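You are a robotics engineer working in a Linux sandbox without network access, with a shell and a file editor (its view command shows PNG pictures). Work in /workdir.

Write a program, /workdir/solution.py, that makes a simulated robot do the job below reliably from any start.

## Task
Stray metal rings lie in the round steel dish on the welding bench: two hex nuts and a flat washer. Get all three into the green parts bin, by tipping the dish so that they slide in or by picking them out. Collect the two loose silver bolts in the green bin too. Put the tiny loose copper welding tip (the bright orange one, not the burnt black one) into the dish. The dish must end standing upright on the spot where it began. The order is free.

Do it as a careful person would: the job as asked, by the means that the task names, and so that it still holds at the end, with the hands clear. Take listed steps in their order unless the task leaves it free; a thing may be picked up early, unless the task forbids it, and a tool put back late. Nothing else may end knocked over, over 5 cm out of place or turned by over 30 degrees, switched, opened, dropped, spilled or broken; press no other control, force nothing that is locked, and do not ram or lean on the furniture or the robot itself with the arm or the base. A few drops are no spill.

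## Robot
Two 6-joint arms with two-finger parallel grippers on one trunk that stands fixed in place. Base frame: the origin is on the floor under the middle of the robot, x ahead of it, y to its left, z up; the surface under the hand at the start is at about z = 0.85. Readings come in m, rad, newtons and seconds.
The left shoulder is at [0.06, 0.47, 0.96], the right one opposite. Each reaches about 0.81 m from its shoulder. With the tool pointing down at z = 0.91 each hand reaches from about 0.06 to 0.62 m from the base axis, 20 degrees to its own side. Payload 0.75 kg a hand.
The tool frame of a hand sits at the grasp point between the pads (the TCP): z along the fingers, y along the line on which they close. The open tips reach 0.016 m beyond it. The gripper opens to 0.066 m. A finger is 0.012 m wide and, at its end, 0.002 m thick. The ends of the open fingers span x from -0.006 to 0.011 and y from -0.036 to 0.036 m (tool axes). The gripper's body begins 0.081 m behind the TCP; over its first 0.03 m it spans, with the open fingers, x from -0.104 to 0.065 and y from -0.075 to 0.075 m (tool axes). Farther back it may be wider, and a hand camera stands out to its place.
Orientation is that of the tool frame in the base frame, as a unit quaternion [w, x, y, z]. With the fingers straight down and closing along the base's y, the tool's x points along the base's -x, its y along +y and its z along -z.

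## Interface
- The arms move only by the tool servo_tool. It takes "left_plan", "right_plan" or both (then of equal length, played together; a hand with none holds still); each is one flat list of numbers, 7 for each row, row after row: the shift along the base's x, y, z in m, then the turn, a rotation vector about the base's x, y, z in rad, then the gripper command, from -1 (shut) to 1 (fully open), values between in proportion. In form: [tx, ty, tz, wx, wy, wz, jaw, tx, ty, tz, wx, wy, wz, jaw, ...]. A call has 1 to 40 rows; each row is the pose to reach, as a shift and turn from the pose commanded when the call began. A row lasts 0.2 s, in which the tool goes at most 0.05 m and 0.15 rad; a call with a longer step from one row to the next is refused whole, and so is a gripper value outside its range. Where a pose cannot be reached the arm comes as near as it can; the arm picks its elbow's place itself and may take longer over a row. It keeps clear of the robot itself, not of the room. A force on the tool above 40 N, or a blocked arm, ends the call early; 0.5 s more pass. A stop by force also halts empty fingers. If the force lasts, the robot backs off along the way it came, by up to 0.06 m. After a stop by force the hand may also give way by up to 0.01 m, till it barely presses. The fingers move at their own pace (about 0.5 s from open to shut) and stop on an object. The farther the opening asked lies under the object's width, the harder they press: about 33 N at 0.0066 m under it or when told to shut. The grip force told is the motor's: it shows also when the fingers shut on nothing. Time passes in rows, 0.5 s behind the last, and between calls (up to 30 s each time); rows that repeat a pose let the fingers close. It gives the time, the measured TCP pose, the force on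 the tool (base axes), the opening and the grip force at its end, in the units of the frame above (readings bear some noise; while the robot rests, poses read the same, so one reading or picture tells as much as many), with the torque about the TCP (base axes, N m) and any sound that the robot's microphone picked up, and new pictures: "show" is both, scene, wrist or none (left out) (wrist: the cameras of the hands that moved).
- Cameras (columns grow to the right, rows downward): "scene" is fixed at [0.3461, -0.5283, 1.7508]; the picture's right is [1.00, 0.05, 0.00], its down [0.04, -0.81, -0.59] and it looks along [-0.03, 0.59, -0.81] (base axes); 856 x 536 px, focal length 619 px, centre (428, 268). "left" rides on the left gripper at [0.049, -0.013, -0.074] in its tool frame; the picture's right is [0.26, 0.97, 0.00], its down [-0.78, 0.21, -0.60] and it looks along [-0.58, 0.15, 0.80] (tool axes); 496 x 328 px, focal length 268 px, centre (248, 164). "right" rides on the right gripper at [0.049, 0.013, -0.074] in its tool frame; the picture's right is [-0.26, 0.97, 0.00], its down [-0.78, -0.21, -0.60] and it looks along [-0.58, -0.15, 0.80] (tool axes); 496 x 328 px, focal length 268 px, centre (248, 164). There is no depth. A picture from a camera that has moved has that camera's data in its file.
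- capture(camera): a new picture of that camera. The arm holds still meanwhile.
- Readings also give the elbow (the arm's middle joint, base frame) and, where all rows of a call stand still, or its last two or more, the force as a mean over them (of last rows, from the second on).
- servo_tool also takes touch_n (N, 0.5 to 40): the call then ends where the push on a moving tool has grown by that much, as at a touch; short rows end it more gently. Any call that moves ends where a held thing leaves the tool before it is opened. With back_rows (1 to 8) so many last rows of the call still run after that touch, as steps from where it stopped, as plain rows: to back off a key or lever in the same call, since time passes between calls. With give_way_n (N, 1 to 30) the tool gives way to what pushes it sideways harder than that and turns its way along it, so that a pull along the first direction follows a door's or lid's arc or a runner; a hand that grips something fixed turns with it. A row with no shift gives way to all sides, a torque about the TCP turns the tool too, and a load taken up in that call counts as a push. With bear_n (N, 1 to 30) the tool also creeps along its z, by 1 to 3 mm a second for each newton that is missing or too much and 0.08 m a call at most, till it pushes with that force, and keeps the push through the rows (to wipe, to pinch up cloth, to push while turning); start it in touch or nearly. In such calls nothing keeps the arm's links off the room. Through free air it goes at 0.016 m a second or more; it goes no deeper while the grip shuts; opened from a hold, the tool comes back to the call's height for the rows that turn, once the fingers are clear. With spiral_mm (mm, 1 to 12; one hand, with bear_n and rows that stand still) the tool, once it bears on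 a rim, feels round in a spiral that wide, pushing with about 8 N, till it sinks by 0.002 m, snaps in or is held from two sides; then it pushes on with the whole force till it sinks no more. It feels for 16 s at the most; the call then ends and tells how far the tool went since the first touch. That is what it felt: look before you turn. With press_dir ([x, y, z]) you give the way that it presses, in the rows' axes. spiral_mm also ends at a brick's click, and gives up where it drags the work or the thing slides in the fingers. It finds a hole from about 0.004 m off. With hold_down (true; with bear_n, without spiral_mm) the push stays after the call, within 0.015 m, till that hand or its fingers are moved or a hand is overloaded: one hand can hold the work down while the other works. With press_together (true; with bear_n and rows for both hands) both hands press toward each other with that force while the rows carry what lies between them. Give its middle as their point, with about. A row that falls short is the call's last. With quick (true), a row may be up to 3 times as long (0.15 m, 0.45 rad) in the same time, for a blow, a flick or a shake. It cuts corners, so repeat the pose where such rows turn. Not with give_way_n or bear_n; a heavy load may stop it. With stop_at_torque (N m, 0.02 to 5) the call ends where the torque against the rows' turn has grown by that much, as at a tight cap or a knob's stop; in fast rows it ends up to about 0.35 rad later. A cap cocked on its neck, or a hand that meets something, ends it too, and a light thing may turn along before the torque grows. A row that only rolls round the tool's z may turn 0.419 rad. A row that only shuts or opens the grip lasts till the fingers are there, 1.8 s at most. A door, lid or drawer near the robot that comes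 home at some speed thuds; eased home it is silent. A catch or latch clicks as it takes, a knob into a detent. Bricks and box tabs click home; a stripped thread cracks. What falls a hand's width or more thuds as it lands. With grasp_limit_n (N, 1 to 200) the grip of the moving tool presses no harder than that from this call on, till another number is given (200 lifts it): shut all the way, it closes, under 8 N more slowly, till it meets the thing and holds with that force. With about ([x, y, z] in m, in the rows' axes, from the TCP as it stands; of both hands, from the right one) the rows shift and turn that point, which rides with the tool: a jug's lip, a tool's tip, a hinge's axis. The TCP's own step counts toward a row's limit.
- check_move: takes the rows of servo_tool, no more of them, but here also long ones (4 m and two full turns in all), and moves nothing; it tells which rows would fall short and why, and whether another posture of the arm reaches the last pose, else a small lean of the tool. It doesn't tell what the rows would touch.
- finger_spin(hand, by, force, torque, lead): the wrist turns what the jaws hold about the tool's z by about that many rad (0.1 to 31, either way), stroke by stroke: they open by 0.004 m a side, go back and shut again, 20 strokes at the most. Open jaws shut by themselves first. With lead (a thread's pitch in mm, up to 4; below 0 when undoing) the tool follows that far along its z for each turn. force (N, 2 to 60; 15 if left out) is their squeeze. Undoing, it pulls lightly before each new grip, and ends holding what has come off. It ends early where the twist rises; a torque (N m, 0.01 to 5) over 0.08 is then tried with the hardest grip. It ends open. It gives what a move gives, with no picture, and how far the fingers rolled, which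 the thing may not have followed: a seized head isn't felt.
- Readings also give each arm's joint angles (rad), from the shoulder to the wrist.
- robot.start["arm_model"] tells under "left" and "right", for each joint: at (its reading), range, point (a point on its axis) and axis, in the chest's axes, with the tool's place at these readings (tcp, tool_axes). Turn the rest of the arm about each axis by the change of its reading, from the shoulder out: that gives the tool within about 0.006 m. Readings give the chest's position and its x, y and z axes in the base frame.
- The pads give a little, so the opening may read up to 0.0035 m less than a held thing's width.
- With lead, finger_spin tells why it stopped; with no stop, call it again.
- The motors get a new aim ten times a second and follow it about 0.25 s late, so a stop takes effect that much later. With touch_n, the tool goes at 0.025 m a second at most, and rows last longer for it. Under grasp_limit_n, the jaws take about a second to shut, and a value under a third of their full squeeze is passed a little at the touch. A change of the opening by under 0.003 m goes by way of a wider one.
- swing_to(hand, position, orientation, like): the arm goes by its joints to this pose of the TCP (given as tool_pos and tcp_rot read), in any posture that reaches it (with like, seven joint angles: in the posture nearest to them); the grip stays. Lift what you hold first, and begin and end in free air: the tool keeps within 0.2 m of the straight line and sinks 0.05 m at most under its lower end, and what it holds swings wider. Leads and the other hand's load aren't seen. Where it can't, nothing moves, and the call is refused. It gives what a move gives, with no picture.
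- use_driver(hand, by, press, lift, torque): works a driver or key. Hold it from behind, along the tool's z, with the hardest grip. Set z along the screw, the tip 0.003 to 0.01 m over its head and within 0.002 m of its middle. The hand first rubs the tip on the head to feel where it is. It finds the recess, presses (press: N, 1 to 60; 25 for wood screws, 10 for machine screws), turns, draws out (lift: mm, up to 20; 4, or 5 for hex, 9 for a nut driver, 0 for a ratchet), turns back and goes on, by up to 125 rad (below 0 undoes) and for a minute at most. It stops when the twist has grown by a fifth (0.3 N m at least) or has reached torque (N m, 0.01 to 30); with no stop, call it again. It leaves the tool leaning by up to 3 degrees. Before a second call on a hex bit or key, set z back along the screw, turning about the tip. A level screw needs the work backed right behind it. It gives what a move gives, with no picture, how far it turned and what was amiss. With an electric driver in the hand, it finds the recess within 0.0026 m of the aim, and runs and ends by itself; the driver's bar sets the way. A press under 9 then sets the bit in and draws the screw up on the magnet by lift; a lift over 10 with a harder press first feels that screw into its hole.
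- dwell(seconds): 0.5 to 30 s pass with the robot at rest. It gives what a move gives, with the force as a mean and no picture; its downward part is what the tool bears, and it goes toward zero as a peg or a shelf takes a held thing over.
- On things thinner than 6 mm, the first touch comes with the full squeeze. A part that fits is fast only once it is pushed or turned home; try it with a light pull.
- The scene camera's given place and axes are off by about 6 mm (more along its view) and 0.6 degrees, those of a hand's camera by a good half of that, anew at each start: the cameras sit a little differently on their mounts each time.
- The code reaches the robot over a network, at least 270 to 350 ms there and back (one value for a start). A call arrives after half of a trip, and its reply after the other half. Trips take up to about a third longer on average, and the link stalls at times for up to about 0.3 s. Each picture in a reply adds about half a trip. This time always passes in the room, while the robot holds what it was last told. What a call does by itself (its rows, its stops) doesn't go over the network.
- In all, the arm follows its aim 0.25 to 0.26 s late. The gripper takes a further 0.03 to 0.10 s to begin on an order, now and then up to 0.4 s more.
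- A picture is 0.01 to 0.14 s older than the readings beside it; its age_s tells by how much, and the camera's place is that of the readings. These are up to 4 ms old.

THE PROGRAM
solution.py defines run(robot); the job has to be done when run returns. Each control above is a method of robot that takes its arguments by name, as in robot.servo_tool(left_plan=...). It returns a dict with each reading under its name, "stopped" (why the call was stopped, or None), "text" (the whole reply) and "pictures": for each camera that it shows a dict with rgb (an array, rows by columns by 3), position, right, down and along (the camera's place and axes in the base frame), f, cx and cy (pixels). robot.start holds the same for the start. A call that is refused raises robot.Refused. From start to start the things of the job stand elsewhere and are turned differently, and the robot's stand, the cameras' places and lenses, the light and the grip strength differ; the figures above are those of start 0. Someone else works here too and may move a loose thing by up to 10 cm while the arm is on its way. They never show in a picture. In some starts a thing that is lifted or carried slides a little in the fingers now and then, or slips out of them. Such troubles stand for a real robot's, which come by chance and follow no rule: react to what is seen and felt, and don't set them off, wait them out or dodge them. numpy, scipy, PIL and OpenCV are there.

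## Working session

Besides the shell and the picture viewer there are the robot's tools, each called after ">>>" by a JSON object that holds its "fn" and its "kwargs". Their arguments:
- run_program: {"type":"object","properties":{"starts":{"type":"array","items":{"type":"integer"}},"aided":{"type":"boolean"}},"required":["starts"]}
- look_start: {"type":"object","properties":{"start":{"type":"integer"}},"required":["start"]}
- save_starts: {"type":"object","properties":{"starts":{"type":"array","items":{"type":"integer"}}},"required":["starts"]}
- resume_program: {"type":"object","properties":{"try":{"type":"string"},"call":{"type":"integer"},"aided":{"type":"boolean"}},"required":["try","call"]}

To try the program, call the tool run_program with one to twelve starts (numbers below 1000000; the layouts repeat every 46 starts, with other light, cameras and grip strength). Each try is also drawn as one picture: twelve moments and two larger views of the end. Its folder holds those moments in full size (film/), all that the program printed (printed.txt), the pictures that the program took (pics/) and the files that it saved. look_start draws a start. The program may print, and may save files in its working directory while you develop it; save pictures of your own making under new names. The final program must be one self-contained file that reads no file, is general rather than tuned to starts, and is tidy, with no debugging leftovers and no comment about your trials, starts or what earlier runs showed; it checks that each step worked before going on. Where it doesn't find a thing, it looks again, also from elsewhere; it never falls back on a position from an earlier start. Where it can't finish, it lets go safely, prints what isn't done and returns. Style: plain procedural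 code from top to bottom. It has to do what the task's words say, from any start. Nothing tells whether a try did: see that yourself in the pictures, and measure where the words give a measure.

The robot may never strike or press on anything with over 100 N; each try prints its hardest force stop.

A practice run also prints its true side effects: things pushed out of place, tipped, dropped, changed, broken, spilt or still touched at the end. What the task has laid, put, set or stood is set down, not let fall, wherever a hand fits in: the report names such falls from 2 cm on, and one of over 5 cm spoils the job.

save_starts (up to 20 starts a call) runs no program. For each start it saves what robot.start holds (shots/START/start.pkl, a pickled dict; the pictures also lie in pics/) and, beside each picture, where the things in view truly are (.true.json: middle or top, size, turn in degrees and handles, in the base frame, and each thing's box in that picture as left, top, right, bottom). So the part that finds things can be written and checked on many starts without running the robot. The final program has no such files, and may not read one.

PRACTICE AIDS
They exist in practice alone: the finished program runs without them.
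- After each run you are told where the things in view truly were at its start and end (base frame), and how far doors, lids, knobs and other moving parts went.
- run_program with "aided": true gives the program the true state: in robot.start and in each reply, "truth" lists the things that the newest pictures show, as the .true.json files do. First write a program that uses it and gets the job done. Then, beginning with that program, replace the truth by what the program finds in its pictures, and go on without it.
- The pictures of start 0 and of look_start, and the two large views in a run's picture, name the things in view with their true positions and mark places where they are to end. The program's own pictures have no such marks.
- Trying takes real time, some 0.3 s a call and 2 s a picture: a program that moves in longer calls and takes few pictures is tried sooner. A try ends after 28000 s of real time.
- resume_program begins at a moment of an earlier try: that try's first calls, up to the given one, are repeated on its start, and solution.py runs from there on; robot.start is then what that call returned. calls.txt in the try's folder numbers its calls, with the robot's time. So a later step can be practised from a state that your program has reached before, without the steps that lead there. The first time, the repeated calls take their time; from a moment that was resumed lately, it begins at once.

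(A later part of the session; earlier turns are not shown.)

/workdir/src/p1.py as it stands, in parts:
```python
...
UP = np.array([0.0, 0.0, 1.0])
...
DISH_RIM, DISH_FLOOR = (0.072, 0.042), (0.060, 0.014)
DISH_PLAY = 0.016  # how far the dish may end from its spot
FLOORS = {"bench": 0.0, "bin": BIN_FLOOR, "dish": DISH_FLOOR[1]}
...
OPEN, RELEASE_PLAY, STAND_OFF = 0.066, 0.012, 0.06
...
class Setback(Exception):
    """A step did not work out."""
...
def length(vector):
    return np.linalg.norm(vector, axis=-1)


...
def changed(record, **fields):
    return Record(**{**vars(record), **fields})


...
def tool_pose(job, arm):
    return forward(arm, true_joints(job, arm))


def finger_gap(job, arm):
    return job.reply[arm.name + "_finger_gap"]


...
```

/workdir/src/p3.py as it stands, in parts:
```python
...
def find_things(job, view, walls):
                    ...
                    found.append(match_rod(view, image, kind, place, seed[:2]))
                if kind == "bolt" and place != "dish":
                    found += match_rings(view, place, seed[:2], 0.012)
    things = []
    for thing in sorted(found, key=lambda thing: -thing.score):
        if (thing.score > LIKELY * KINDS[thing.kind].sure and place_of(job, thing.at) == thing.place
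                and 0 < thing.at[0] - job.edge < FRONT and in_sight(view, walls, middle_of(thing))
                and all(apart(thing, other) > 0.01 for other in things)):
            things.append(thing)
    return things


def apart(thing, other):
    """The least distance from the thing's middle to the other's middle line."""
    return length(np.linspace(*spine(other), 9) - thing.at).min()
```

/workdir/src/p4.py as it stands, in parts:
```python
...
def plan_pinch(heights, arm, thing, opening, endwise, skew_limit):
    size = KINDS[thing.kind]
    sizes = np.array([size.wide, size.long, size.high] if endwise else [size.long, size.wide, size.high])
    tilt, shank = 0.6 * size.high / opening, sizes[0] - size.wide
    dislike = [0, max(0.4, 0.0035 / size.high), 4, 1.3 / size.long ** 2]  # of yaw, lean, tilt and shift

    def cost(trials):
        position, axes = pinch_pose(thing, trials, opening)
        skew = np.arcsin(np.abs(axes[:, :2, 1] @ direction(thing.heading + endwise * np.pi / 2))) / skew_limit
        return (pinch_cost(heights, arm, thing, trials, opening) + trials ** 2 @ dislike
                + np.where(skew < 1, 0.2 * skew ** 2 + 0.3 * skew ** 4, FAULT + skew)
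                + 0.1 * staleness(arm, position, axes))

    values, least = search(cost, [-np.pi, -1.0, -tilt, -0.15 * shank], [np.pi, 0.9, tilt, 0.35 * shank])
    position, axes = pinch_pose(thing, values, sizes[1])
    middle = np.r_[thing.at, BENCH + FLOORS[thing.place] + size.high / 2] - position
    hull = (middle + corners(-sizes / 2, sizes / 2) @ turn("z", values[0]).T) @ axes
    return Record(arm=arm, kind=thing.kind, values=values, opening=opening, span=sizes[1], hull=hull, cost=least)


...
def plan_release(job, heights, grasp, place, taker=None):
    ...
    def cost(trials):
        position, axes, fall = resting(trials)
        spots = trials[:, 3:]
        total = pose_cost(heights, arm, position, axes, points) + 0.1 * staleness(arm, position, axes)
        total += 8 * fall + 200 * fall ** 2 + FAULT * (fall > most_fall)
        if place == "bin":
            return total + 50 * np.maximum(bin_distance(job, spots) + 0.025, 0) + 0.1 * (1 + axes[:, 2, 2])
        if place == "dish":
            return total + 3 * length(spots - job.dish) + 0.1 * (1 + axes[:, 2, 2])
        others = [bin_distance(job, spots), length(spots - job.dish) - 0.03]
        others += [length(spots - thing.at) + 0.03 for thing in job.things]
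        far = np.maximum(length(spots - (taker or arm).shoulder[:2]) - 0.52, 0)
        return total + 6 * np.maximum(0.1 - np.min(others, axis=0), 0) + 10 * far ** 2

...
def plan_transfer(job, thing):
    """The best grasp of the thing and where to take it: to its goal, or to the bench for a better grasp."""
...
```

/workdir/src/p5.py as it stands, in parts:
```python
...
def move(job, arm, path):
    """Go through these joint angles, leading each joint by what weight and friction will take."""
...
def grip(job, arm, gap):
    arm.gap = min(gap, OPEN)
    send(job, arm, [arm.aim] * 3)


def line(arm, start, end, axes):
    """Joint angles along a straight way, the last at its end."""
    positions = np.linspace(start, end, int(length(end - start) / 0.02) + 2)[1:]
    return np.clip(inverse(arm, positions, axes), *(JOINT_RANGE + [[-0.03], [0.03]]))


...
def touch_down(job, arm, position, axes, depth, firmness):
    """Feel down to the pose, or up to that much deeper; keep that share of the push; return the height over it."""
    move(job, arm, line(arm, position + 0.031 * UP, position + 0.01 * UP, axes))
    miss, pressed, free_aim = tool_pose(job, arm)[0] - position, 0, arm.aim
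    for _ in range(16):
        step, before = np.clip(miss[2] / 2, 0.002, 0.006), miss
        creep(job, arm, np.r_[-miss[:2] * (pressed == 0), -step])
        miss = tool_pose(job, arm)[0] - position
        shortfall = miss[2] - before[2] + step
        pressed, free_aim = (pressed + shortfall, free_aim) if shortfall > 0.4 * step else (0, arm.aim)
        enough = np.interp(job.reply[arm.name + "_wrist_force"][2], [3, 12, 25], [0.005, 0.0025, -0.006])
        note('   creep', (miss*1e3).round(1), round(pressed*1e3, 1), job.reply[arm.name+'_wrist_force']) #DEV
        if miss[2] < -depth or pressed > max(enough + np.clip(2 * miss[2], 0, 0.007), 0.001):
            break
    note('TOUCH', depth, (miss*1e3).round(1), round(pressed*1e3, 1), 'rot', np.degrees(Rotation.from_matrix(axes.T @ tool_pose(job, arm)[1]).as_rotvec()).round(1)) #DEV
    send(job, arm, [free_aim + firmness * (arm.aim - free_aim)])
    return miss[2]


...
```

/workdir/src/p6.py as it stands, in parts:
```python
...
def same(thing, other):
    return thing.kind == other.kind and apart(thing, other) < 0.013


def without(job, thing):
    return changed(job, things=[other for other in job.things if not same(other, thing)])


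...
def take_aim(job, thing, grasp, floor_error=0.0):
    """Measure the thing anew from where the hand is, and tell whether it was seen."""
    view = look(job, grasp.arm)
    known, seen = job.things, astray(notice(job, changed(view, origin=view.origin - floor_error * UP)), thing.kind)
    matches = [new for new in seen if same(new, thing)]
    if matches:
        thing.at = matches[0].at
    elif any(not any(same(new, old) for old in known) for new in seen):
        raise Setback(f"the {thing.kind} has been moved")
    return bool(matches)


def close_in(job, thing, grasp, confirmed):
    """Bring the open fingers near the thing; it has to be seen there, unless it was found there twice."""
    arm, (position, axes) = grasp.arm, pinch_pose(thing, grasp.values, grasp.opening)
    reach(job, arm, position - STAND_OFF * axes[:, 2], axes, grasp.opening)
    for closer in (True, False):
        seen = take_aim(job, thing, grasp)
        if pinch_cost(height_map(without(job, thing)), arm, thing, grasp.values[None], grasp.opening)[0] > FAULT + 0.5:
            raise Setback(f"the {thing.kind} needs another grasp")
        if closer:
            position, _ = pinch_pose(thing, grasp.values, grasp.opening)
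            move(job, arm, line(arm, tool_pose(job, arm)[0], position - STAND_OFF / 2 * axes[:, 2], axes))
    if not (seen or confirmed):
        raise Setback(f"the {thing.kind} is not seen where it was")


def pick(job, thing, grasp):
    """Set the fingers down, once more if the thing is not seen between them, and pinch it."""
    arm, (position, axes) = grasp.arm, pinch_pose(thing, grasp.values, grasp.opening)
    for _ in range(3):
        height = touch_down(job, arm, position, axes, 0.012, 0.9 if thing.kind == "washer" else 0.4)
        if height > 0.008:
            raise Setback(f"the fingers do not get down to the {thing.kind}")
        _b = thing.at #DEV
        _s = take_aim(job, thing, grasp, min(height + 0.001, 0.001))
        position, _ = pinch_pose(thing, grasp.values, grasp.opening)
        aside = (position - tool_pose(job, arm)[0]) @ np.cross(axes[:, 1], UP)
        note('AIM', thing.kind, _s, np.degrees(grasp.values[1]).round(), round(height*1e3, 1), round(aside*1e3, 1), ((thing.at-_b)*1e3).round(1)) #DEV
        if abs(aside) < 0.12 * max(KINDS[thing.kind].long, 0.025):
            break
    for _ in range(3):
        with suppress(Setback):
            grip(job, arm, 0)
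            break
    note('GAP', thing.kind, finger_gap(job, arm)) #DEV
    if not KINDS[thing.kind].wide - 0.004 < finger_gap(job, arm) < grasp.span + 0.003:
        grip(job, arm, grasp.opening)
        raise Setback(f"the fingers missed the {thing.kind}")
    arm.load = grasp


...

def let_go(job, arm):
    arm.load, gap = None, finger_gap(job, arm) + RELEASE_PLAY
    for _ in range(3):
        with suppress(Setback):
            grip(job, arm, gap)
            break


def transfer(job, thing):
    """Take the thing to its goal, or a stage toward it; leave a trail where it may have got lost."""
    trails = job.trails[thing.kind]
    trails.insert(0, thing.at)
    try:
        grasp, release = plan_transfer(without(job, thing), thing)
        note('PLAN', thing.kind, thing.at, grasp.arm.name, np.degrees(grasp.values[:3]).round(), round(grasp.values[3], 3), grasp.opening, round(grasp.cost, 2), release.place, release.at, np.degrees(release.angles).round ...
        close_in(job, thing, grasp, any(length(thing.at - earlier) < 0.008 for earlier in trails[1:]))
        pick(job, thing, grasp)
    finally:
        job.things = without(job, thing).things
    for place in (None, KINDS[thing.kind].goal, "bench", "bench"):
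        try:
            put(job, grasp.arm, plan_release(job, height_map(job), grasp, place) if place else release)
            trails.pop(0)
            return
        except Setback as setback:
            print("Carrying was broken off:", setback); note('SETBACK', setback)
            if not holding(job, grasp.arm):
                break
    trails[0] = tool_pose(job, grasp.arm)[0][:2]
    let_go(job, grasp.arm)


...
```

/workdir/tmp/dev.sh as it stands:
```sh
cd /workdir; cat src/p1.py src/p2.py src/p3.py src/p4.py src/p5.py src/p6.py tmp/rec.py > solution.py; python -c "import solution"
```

```bash
cd /workdir; python - <<'E'
def sub(p,a,b):
    s=open(p).read();assert s.count(a)==1,(p,a);open(p,'w').write(s.replace(a,b))
sub('src/p1.py','DISH_PLAY = 0.016','DISH_PLAY = 0.025')
sub('src/p4.py','''[0, max(0.4, 0.0035 / size.high), 4,''','''[0, 2 if thing.kind == "washer" else 0.4, 4,''')
sub('src/p4.py','8 * fall + 200 * fall ** 2','8 * fall + 100 * fall ** 2')
sub('src/p5.py','[3, 12, 25], [0.005, 0.0025, -0.006])','[4, 8, 12, 25], [0.009, 0.004, 0.0025, -0.006])')
sub('src/p3.py','things.append(thing)','things.append(changed(thing, seen_by=view.arm))')
sub('src/p6.py','''    matches = [new for new in seen if same(new, thing)]
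    if matches:
        thing.at = matches[0].at
''','''    matches = [new for new in seen if apart(new, thing) < 0.02]
    if matches:
        thing.at, thing.seen_by = min(matches, key=lambda new: apart(new, thing)).at, grasp.arm
''')
sub('src/p6.py','''def close_in(job, thing, grasp, confirmed):
    """Bring the open fingers near the thing; it has to be seen there, unless it was found there twice."""''','''def close_in(job, thing, grasp, found_twice):
    """Bring the open fingers near the thing, confirm its place, and tell whether the grasp still suits it."""''')
sub('src/p6.py','''            raise Setback(f"the {thing.kind} needs another grasp")''','''            note('SETBACK', 'regrasp') #DEV
            return False''')
sub('src/p6.py','''    if not (seen or confirmed):
        raise Setback(f"the {thing.kind} is not seen where it was")
''','''    if not (seen or (found_twice and thing.seen_by is arm)):
        raise Setback(f"the {thing.kind} is not seen where it was")
    return True
''')
sub('src/p6.py','''        grip(job, arm, grasp.opening)
        raise Setback(f"the fingers missed''','''        let_go(job, arm, grasp.opening - finger_gap(job, arm))
        raise Setback(f"the fingers missed''')
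sub('src/p6.py','''def let_go(job, arm):
    arm.load, gap = None, finger_gap(job, arm) + RELEASE_PLAY
    for _ in range(3):
        with suppress(Setback):
            grip(job, arm, gap)
            break


''','')
sub('src/p6.py','''def pick(job, thing, grasp):''','''def let_go(job, arm, play=RELEASE_PLAY):
    """Open the fingers by that much; if they catch in a ring's hole, draw them out of it and open again."""
    arm.load, gap = None, finger_gap(job, arm) + max(play, RELEASE_PLAY)
    for _ in range(4):
        with suppress(Setback):
            grip(job, arm, gap)
            if finger_gap(job, arm) > RELEASE_PLAY - 0.001:
                break
            note('SETBACK', 'caught', finger_gap(job, arm)) #DEV
            grip(job, arm, 0)
            position, axes = tool_pose(job, arm)
            move(job, arm, line(arm, position, position + 0.01 * UP, axes))


def pick(job, thing, grasp):''')
s=open('src/p6.py').read()
a=s.index('    trails = job.trails[thing.kind]\n');b=s.index('        pick(job, thing, grasp)\n    finally')
note=[l for l in s[a:b].split('\n') if '#DEV' in l][0]
s=s[:a]+'''    trails = job.trails[thing.kind]
    found_twice = any(length(thing.at - earlier) < 0.008 for earlier in trails)
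    trails.insert(0, thing.at)
    try:
        for _ in range(3):
            grasp, release = plan_transfer(without(job, thing), thing)
    '''+note+'''
            if close_in(job, thing, grasp, found_twice):
                break
        else:
            raise Setback(f"no grasp suits the {thing.kind}")
'''+s[b:]
open('src/p6.py','w').write(s)
E
sh tmp/dev.sh
```

```text
(no output)
```

>>> {"fn": "run_program", "kwargs": {"starts": [61,107,67,81,70,47,60,55,65,72], "aided": true}}

```text
start 61: the program ran to its end; ended at 770 s after 354 calls; force stops 1, the hardest at 40 N; side effects: none; picture: runs/017_start61/film.png
truly, at the start (base frame, m): washer middle [0.42, -0.085, 0.865], turned -90.0 degrees; parts bin middle [0.408, 0.097, 0.912], turned 71.0 degrees; nut middle [0.444, -0.125, 0.868], turned -90.0 degrees; nut middle [0.396, -0.125, 0.868], turned -90.0 degrees; bolt middle [0.393, 0.296, 0.859], turned 107.0 degrees; bolt middle [0.417, 0.447, 0.859], turned 24.0 degrees; new contact tip middle [0.572, -0.028, 0.853], turned 123.0 degrees; steel parts dish middle [0.42, -0.105, 0.871], turned -90.0 degrees
truly, at the end (base frame, m): washer middle [0.402, 0.092, 0.855], turned 87.0 degrees; parts bin middle [0.408, 0.097, 0.912], turned 71.0 degrees; nut middle [0.438, 0.107, 0.858], turned -170.0 degrees; nut middle [0.403, 0.042, 0.858], turned -165.0 degrees; bolt middle [0.458, 0.063, 0.863], turned -108.0 degrees; bolt middle [0.399, 0.105, 0.862], turned -109.0 degrees; new contact tip middle [0.421, -0.103, 0.867], turned 84.0 degrees; steel parts dish middle [0.419, -0.106, 0.871], turned -90.0 degrees; vice handle middle [0.267, 0.88, 0.928], turned to 0.0 degrees (shut 0.0, open 8640.0)
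truly, parts that move: vice handle turns from 0 (shut) to 8640 (open) degrees: 0 at the start, 0 to 0 on the way, 0 at the end; vice jaw slides from 0 (shut) to 96 (open) mm: 0 at the start, 0 to 0 on the way, 0 at the end; torch trigger slides from 0 (shut) to 4 (open) mm: -0 at the start, -0 to -0 on the way, -0 at the end

start 107: the program ran to its end; ended at 830 s after 383 calls; force stops 0; side effects: none; picture: runs/017_start107/film.png
truly, at the start (base frame, m): washer middle [0.42, -0.085, 0.865], turned -90.0 degrees; parts bin middle [0.408, 0.097, 0.912], turned 71.0 degrees; nut middle [0.444, -0.125, 0.868], turned -90.0 degrees; nut middle [0.396, -0.125, 0.868], turned -90.0 degrees; bolt middle [0.393, 0.296, 0.859], turned 107.0 degrees; bolt middle [0.417, 0.447, 0.859], turned 24.0 degrees; new contact tip middle [0.572, -0.028, 0.853], turned 123.0 degrees; steel parts dish middle [0.42, -0.105, 0.871], turned -90.0 degrees
truly, at the end (base frame, m): washer middle [0.423, 0.105, 0.855], turned -94.0 degrees; parts bin middle [0.408, 0.097, 0.912], turned 71.0 degrees; nut middle [0.399, 0.078, 0.858], turned 9.0 degrees; nut middle [0.444, 0.056, 0.858], turned 4.0 degrees; bolt middle [0.476, 0.079, 0.863], turned 64.0 degrees; bolt middle [0.391, 0.121, 0.861], turned -109.0 degrees; new contact tip middle [0.423, -0.099, 0.867], turned 31.0 degrees; steel parts dish middle [0.418, -0.106, 0.871], turned -90.0 degrees; vice handle middle [0.267, 0.88, 0.928], turned to 0.0 degrees (shut 0.0, open 8640.0)
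truly, parts that move: vice handle turns from 0 (shut) to 8640 (open) degrees: 0 at the start, 0 to 0 on the way, 0 at the end; vice jaw slides from 0 (shut) to 96 (open) mm: 0 at the start, 0 to 0 on the way, 0 at the end

start 67: the program ran to its end; ended at 1664 s after 716 calls; force stops 0; side effects: none; picture: runs/017_start67/film.png
truly, at the start (base frame, m): washer middle [0.37, -0.065, 0.865], turned -90.0 degrees; parts bin middle [0.348, 0.184, 0.912], turned -105.0 degrees; nut middle [0.394, -0.105, 0.868], turned -90.0 degrees; nut middle [0.346, -0.105, 0.868], turned -90.0 degrees; bolt middle [0.355, 0.326, 0.859], turned -41.0 degrees; bolt middle [0.311, 0.403, 0.859], turned 180.0 degrees; new contact tip middle [0.486, 0.037, 0.853], turned -50.0 degrees; steel parts dish middle [0.37, -0.085, 0.871], turned -90.0 degrees
truly, at the end (base frame, m): washer middle [0.343, 0.107, 0.855], turned -2.0 degrees; parts bin middle [0.365, 0.117, 0.912], turned -104.0 degrees; nut middle [0.382, 0.157, 0.858], turned 40.0 degrees; nut middle [0.344, 0.074, 0.858], turned -103.0 degrees; bolt middle [0.314, 0.119, 0.863], turned 71.0 degrees; bolt middle [0.377, 0.085, 0.863], turned -105.0 degrees; new contact tip middle [0.486, 0.037, 0.853], turned -50.0 degrees; steel parts dish middle [0.37, -0.086, 0.871], turned -90.0 degrees
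truly, parts that move: vice handle turns from 0 (shut) to 8640 (open) degrees: 0 at the start, 0 to 0 on the way, 0 at the end; vice jaw slides from 0 (shut) to 96 (open) mm: 0 at the start, 0 to 0 on the way, 0 at the end
No view: the bin has been moved
Trying again: no hand can take the tip from where it lies to the dish
Trying again: no hand can take the tip from where it lies to the dish
Trying again: no hand can take the tip from where it lies to the dish
Trying again: no hand can take the tip from where it lies to the dish
Trying again: no hand can take the tip from where it lies to the dish
Trying again: no hand can take the tip from where it lies to the dish
Trying again: no hand can take the tip from where it lies to the dish
Trying again: no hand can take the tip from where it lies to the dish
Trying again: no hand can take the tip from where it lies to the dish
Trying again: no hand can take the tip from where it lies to the dish
Trying again: no hand can take the tip from where it lies to the dish
Trying again: no hand can take the tip from where it lies to the dish
Trying again: no hand can take the tip from where it lies to the dish
Trying again: no hand can take the tip from where it lies to the dish
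Trying again: no hand can take the tip from where it lies to the dish
Trying again: no hand can take the tip from where it lies to the dish
Trying again: no hand can take the tip from where it lies to the dish
Trying again: no hand can take the tip from where it lies to the dish
Trying again: no hand can take the tip from where it lies to the dish
Trying again: no hand can take the tip from where it lies to the dish
Trying again: no hand can take the tip from where it lies to the dish
Trying again: no hand can take the tip from where it lies to the dish
Trying again: no hand can take the tip from where it lies to the dish
Trying again: no hand can take the tip from where it lies to the dish
Trying again: no hand can take the tip from where it lies to the dish
Trying again: no hand can take the tip from where it lies to the dish
Trying again: no hand can take the tip from where it lies to the dish
Trying again: no hand can take the tip from where it lies to the dish
Trying again: no hand can take the tip from where it lies to the dish
Trying again: no hand can take the tip from where it lies to the dish
Not done: 1 tip not known to be in the dish.

start 81: the program ran to its end; ended at 787 s after 353 calls; force stops 2, the hardest at 46 N; side effects: none; picture: runs/017_start81/film.png
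truly, at the start (base frame, m): washer middle [0.37, 0.009, 0.865], turned -90.0 degrees; parts bin middle [0.382, 0.175, 0.912], turned 94.0 degrees; nut middle [0.394, -0.031, 0.868], turned -90.0 degrees; nut middle [0.346, -0.031, 0.868], turned -90.0 degrees; bolt middle [0.318, 0.438, 0.859], turned -41.0 degrees; bolt middle [0.58, 0.436, 0.859], turned 25.0 degrees; new contact tip middle [0.496, 0.023, 0.853], turned -116.0 degrees; steel parts dish middle [0.37, -0.011, 0.871], turned -90.0 degrees
truly, at the end (base frame, m): washer middle [0.377, 0.162, 0.855], turned 104.0 degrees; parts bin middle [0.382, 0.175, 0.912], turned 94.0 degrees; nut middle [0.385, 0.203, 0.858], turned 55.0 degrees; nut middle [0.408, 0.165, 0.858], turned -55.0 degrees; bolt middle [0.373, 0.154, 0.86], turned -86.0 degrees; bolt middle [0.44, 0.181, 0.863], turned 100.0 degrees; new contact tip middle [0.375, -0.013, 0.867], turned -143.0 degrees; steel parts dish middle [0.372, -0.012, 0.871], turned -90.0 degrees; vice handle middle [0.217, 0.83, 0.928], turned to 0.0 degrees (shut 0.0, open 8640.0); vice jaw middle [0.391, 0.83, 0.912], slid to 0.0 (shut 0.0, open 0.096)
truly, parts that move: vice handle turns from 0 (shut) to 8640 (open) degrees: 0 at the start, 0 to 0 on the way, 0 at the end; vice jaw slides from 0 (shut) to 96 (open) mm: 0 at the start, 0 to 0 on the way, 0 at the end; turntable speed dial turns from 0 (shut) to 180 (open) degrees: 90 at the start, 90 to 90 on the way, 90 at the end; turntable switch turns from 0 (shut) to 90 (open) degrees: -0 at the start, -0 to -0 on the way, -0 at the end; turntable plate turns from 0 (shut) to 360 (open) degrees: -0 at the start, -0 to -0 on the way, -0 at the end
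Trying again: the nut has been moved
Carrying was broken off: the bolt slipped out

start 70: the program ran to its end; ended at 905 s after 418 calls; force stops 0; side effects: none; picture: runs/017_start70/film.png
truly, at the start (base frame, m): washer middle [0.413, -0.18, 0.865], turned -90.0 degrees; parts bin middle [0.39, 0.074, 0.912], turned 75.0 degrees; nut middle [0.437, -0.22, 0.868], turned -90.0 degrees; nut middle [0.389, -0.22, 0.868], turned -90.0 degrees; bolt middle [0.454, 0.234, 0.859], turned 85.0 degrees; bolt middle [0.609, 0.247, 0.859], turned -86.0 degrees; new contact tip middle [0.616, -0.089, 0.853], turned -9.0 degrees; steel parts dish middle [0.413, -0.2, 0.871], turned -90.0 degrees
truly, at the end (base frame, m): washer middle [0.378, 0.089, 0.855], turned -38.0 degrees; parts bin middle [0.39, 0.074, 0.912], turned 75.0 degrees; nut middle [0.38, 0.094, 0.861], turned 10.0 degrees; nut middle [0.4, 0.047, 0.858], turned 18.0 degrees; bolt middle [0.455, 0.062, 0.863], turned -116.0 degrees; bolt middle [0.419, 0.058, 0.861], turned 83.0 degrees; new contact tip middle [0.418, -0.204, 0.867], turned 36.0 degrees; steel parts dish middle [0.414, -0.201, 0.871], turned -90.0 degrees; vice handle middle [0.217, 0.83, 0.928], turned to 0.0 degrees (shut 0.0, open 8640.0); vice jaw middle [0.392, 0.83, 0.912], slid to 0.0 (shut 0.0, open 0.096)
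truly, parts that move: vice handle turns from 0 (shut) to 8640 (open) degrees: 0 at the start, 0 to 0 on the way, 0 at the end; vice jaw slides from 0 (shut) to 96 (open) mm: 0 at the start, 0 to 0 on the way, 0 at the end; turntable speed dial turns from 0 (shut) to 180 (open) degrees: 90 at the start, 90 to 90 on the way, 90 at the end; turntable switch turns from 0 (shut) to 90 (open) degrees: -0 at the start, -0 to -0 on the way, -0 at the end; torch trigger slides from 0 (shut) to 4 (open) mm: -0 at the start, -0 to -0 on the way, -0 at the end
Trying again: the bolt is not seen where it was
Trying again: the bolt is not seen where it was
Trying again: the tip is not seen where it was

start 47: the program ran to its end; ended at 999 s after 434 calls; force stops 0; side effects: none; picture: runs/017_start47/film.png
truly, at the start (base frame, m): washer middle [0.42, -0.138, 0.865], turned -90.0 degrees; parts bin middle [0.532, 0.118, 0.912], turned 106.0 degrees; nut middle [0.444, -0.178, 0.868], turned -90.0 degrees; nut middle [0.396, -0.178, 0.868], turned -90.0 degrees; bolt middle [0.332, 0.18, 0.859], turned 67.0 degrees; bolt middle [0.472, 0.332, 0.859], turned -8.0 degrees; new contact tip middle [0.616, -0.091, 0.853], turned 96.0 degrees; steel parts dish middle [0.42, -0.158, 0.871], turned -90.0 degrees
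truly, at the end (base frame, m): washer middle [0.515, 0.134, 0.855], turned -119.0 degrees; parts bin middle [0.529, 0.118, 0.912], turned 106.0 degrees; nut middle [0.517, 0.131, 0.86], turned 44.0 degrees; nut middle [0.544, 0.082, 0.858], turned -30.0 degrees; bolt middle [0.557, 0.135, 0.863], turned 112.0 degrees; bolt middle [0.524, 0.123, 0.871], turned -75.0 degrees; new contact tip middle [0.426, -0.144, 0.867], turned 50.0 degrees; steel parts dish middle [0.421, -0.158, 0.871], turned -89.0 degrees
truly, parts that move: vice jaw slides from 0 (shut) to 96 (open) mm: 0 at the start, 0 to 0 on the way, 0 at the end
Trying again: the bolt is not seen where it was

start 60: the program ran to its end; ended at 995 s after 468 calls; force stops 0; side effects: none; picture: runs/017_start60/film.png
truly, at the start (base frame, m): washer middle [0.37, -0.048, 0.865], turned -90.0 degrees; parts bin middle [0.386, 0.164, 0.912], turned -117.0 degrees; nut middle [0.394, -0.088, 0.868], turned -90.0 degrees; nut middle [0.346, -0.088, 0.868], turned -90.0 degrees; bolt middle [0.253, 0.334, 0.859], turned -171.0 degrees; bolt middle [0.495, 0.361, 0.859], turned 5.0 degrees; new contact tip middle [0.526, 0.024, 0.853], turned 140.0 degrees; steel parts dish middle [0.37, -0.068, 0.871], turned -90.0 degrees
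truly, at the end (base frame, m): washer middle [0.366, 0.119, 0.855], turned -3.0 degrees; parts bin middle [0.386, 0.164, 0.912], turned -117.0 degrees; nut middle [0.364, 0.152, 0.858], turned 5.0 degrees; nut middle [0.402, 0.197, 0.858], turned 60.0 degrees; bolt middle [0.335, 0.207, 0.863], turned -119.0 degrees; bolt middle [0.377, 0.197, 0.863], turned 64.0 degrees; new contact tip middle [0.376, -0.071, 0.867], turned 125.0 degrees; steel parts dish middle [0.369, -0.071, 0.871], turned -90.0 degrees; vice handle middle [0.217, 0.83, 0.928], turned to 0.0 degrees (shut 0.0, open 8640.0); vice jaw middle [0.391, 0.83, 0.912], slid to 0.0 (shut 0.0, open 0.096)
truly, parts that move: vice handle turns from 0 (shut) to 8640 (open) degrees: 0 at the start, 0 to 0 on the way, 0 at the end; vice jaw slides from 0 (shut) to 96 (open) mm: 0 at the start, 0 to 0 on the way, 0 at the end; turntable speed dial turns from 0 (shut) to 180 (open) degrees: 90 at the start, 90 to 90 on the way, 90 at the end
Carrying was broken off: stopped in row 13 (left hand): the held thing left the tool; the commanded pose is now the measured one
Trying again: the bolt is not seen where it was
Carrying was broken off: stopped in row 10 (right hand): the held thing left the tool; the commanded pose is now the measured one
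Trying again: the tip is not seen where it was

start 55: the program ran to its end; ended at 832 s after 388 calls; force stops 0; side effects: none; picture: runs/017_start55/film.png
truly, at the start (base frame, m): washer middle [0.42, -0.075, 0.865], turned -90.0 degrees; parts bin middle [0.531, 0.142, 0.912], turned 107.0 degrees; nut middle [0.444, -0.115, 0.868], turned -90.0 degrees; nut middle [0.396, -0.115, 0.868], turned -90.0 degrees; bolt middle [0.422, 0.421, 0.859], turned -175.0 degrees; bolt middle [0.384, 0.328, 0.859], turned -77.0 degrees; new contact tip middle [0.616, -0.07, 0.853], turned -174.0 degrees; steel parts dish middle [0.42, -0.095, 0.871], turned -90.0 degrees
truly, at the end (base frame, m): washer middle [0.527, 0.158, 0.855], turned -10.0 degrees; parts bin middle [0.531, 0.142, 0.912], turned 107.0 degrees; nut middle [0.582, 0.098, 0.858], turned 34.0 degrees; nut middle [0.544, 0.096, 0.858], turned -70.0 degrees; bolt middle [0.557, 0.132, 0.86], turned 112.0 degrees; bolt middle [0.52, 0.135, 0.864], turned -77.0 degrees; new contact tip middle [0.422, -0.094, 0.867], turned -106.0 degrees; steel parts dish middle [0.42, -0.095, 0.871], turned -90.0 degrees; vice handle middle [0.267, 0.83, 0.928], turned to 0.0 degrees (shut 0.0, open 8640.0); vice jaw middle [0.441, 0.83, 0.912], slid to 0.0 (shut 0.0, open 0.096)
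truly, parts that move: vice handle turns from 0 (shut) to 8640 (open) degrees: 0 at the start, 0 to 0 on the way, 0 at the end; vice jaw slides from 0 (shut) to 96 (open) mm: 0 at the start, 0 to 0 on the way, 0 at the end
Carrying was broken off: stopped in row 9 (left hand): the held thing left the tool; the commanded pose is now the measured one

start 65: the program ran to its end; ended at 745 s after 332 calls; force stops 0; side effects: none; picture: runs/017_start65/film.png
truly, at the start (base frame, m): washer middle [0.508, -0.18, 0.865], turned -90.0 degrees; parts bin middle [0.539, -0.015, 0.912], turned 101.0 degrees; nut middle [0.532, -0.22, 0.868], turned -90.0 degrees; nut middle [0.484, -0.22, 0.868], turned -90.0 degrees; bolt middle [0.48, 0.226, 0.859], turned -78.0 degrees; bolt middle [0.625, 0.151, 0.859], turned 111.0 degrees; new contact tip middle [0.667, -0.269, 0.853], turned -174.0 degrees; steel parts dish middle [0.508, -0.2, 0.871], turned -90.0 degrees
truly, at the end (base frame, m): washer middle [0.59, -0.02, 0.855], turned 70.0 degrees; parts bin middle [0.539, -0.015, 0.912], turned 101.0 degrees; nut middle [0.591, 0.05, 0.862], turned -94.0 degrees; nut middle [0.608, 0.047, 0.858], turned -148.0 degrees; bolt middle [0.485, -0.064, 0.86], turned -61.0 degrees; bolt middle [0.549, -0.054, 0.86], turned -55.0 degrees; new contact tip middle [0.506, -0.205, 0.867], turned -162.0 degrees; steel parts dish middle [0.509, -0.2, 0.871], turned -90.0 degrees
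truly, parts that move: torch trigger slides from 0 (shut) to 4 (open) mm: -0 at the start, -0 to -0 on the way, -0 at the end
Trying again: the nut has been moved

start 72: the program ran to its end; ended at 924 s after 404 calls; force stops 0; side effects: none; picture: runs/017_start72/film.png
truly, at the start (base frame, m): washer middle [0.422, -0.18, 0.865], turned -90.0 degrees; parts bin middle [0.518, 0.081, 0.912], turned -142.0 degrees; nut middle [0.446, -0.22, 0.868], turned -90.0 degrees; nut middle [0.398, -0.22, 0.868], turned -90.0 degrees; bolt middle [0.254, 0.258, 0.859], turned 5.0 degrees; bolt middle [0.408, 0.292, 0.859], turned -7.0 degrees; new contact tip middle [0.539, -0.128, 0.853], turned -124.0 degrees; steel parts dish middle [0.422, -0.2, 0.871], turned -90.0 degrees; vice handle middle [0.217, 0.83, 0.928], turned to 0.0 degrees (shut 0.0, open 8640.0); vice jaw middle [0.392, 0.83, 0.912], slid to 0.0 (shut 0.0, open 0.096)
truly, at the end (base frame, m): washer middle [0.499, 0.072, 0.855], turned 142.0 degrees; parts bin middle [0.522, 0.077, 0.912], turned -142.0 degrees; nut middle [0.492, 0.098, 0.858], turned 157.0 degrees; nut middle [0.534, 0.103, 0.858], turned 38.0 degrees; bolt middle [0.487, 0.131, 0.863], turned -139.0 degrees; bolt middle [0.461, 0.138, 0.863], turned 36.0 degrees; new contact tip middle [0.428, -0.189, 0.867], turned -63.0 degrees; steel parts dish middle [0.426, -0.2, 0.871], turned -92.0 degrees; vice handle middle [0.217, 0.83, 0.928], turned to 0.0 degrees (shut 0.0, open 8640.0); vice jaw middle [0.392, 0.83, 0.912], slid to 0.0 (shut 0.0, open 0.096)
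truly, parts that move: vice handle turns from 0 (shut) to 8640 (open) degrees: 0 at the start, 0 to 0 on the way, 0 at the end; vice jaw slides from 0 (shut) to 96 (open) mm: 0 at the start, 0 to 0 on the way, 0 at the end; torch trigger slides from 0 (shut) to 4 (open) mm: -0 at the start, -0 to -0 on the way, -0 at the end
```

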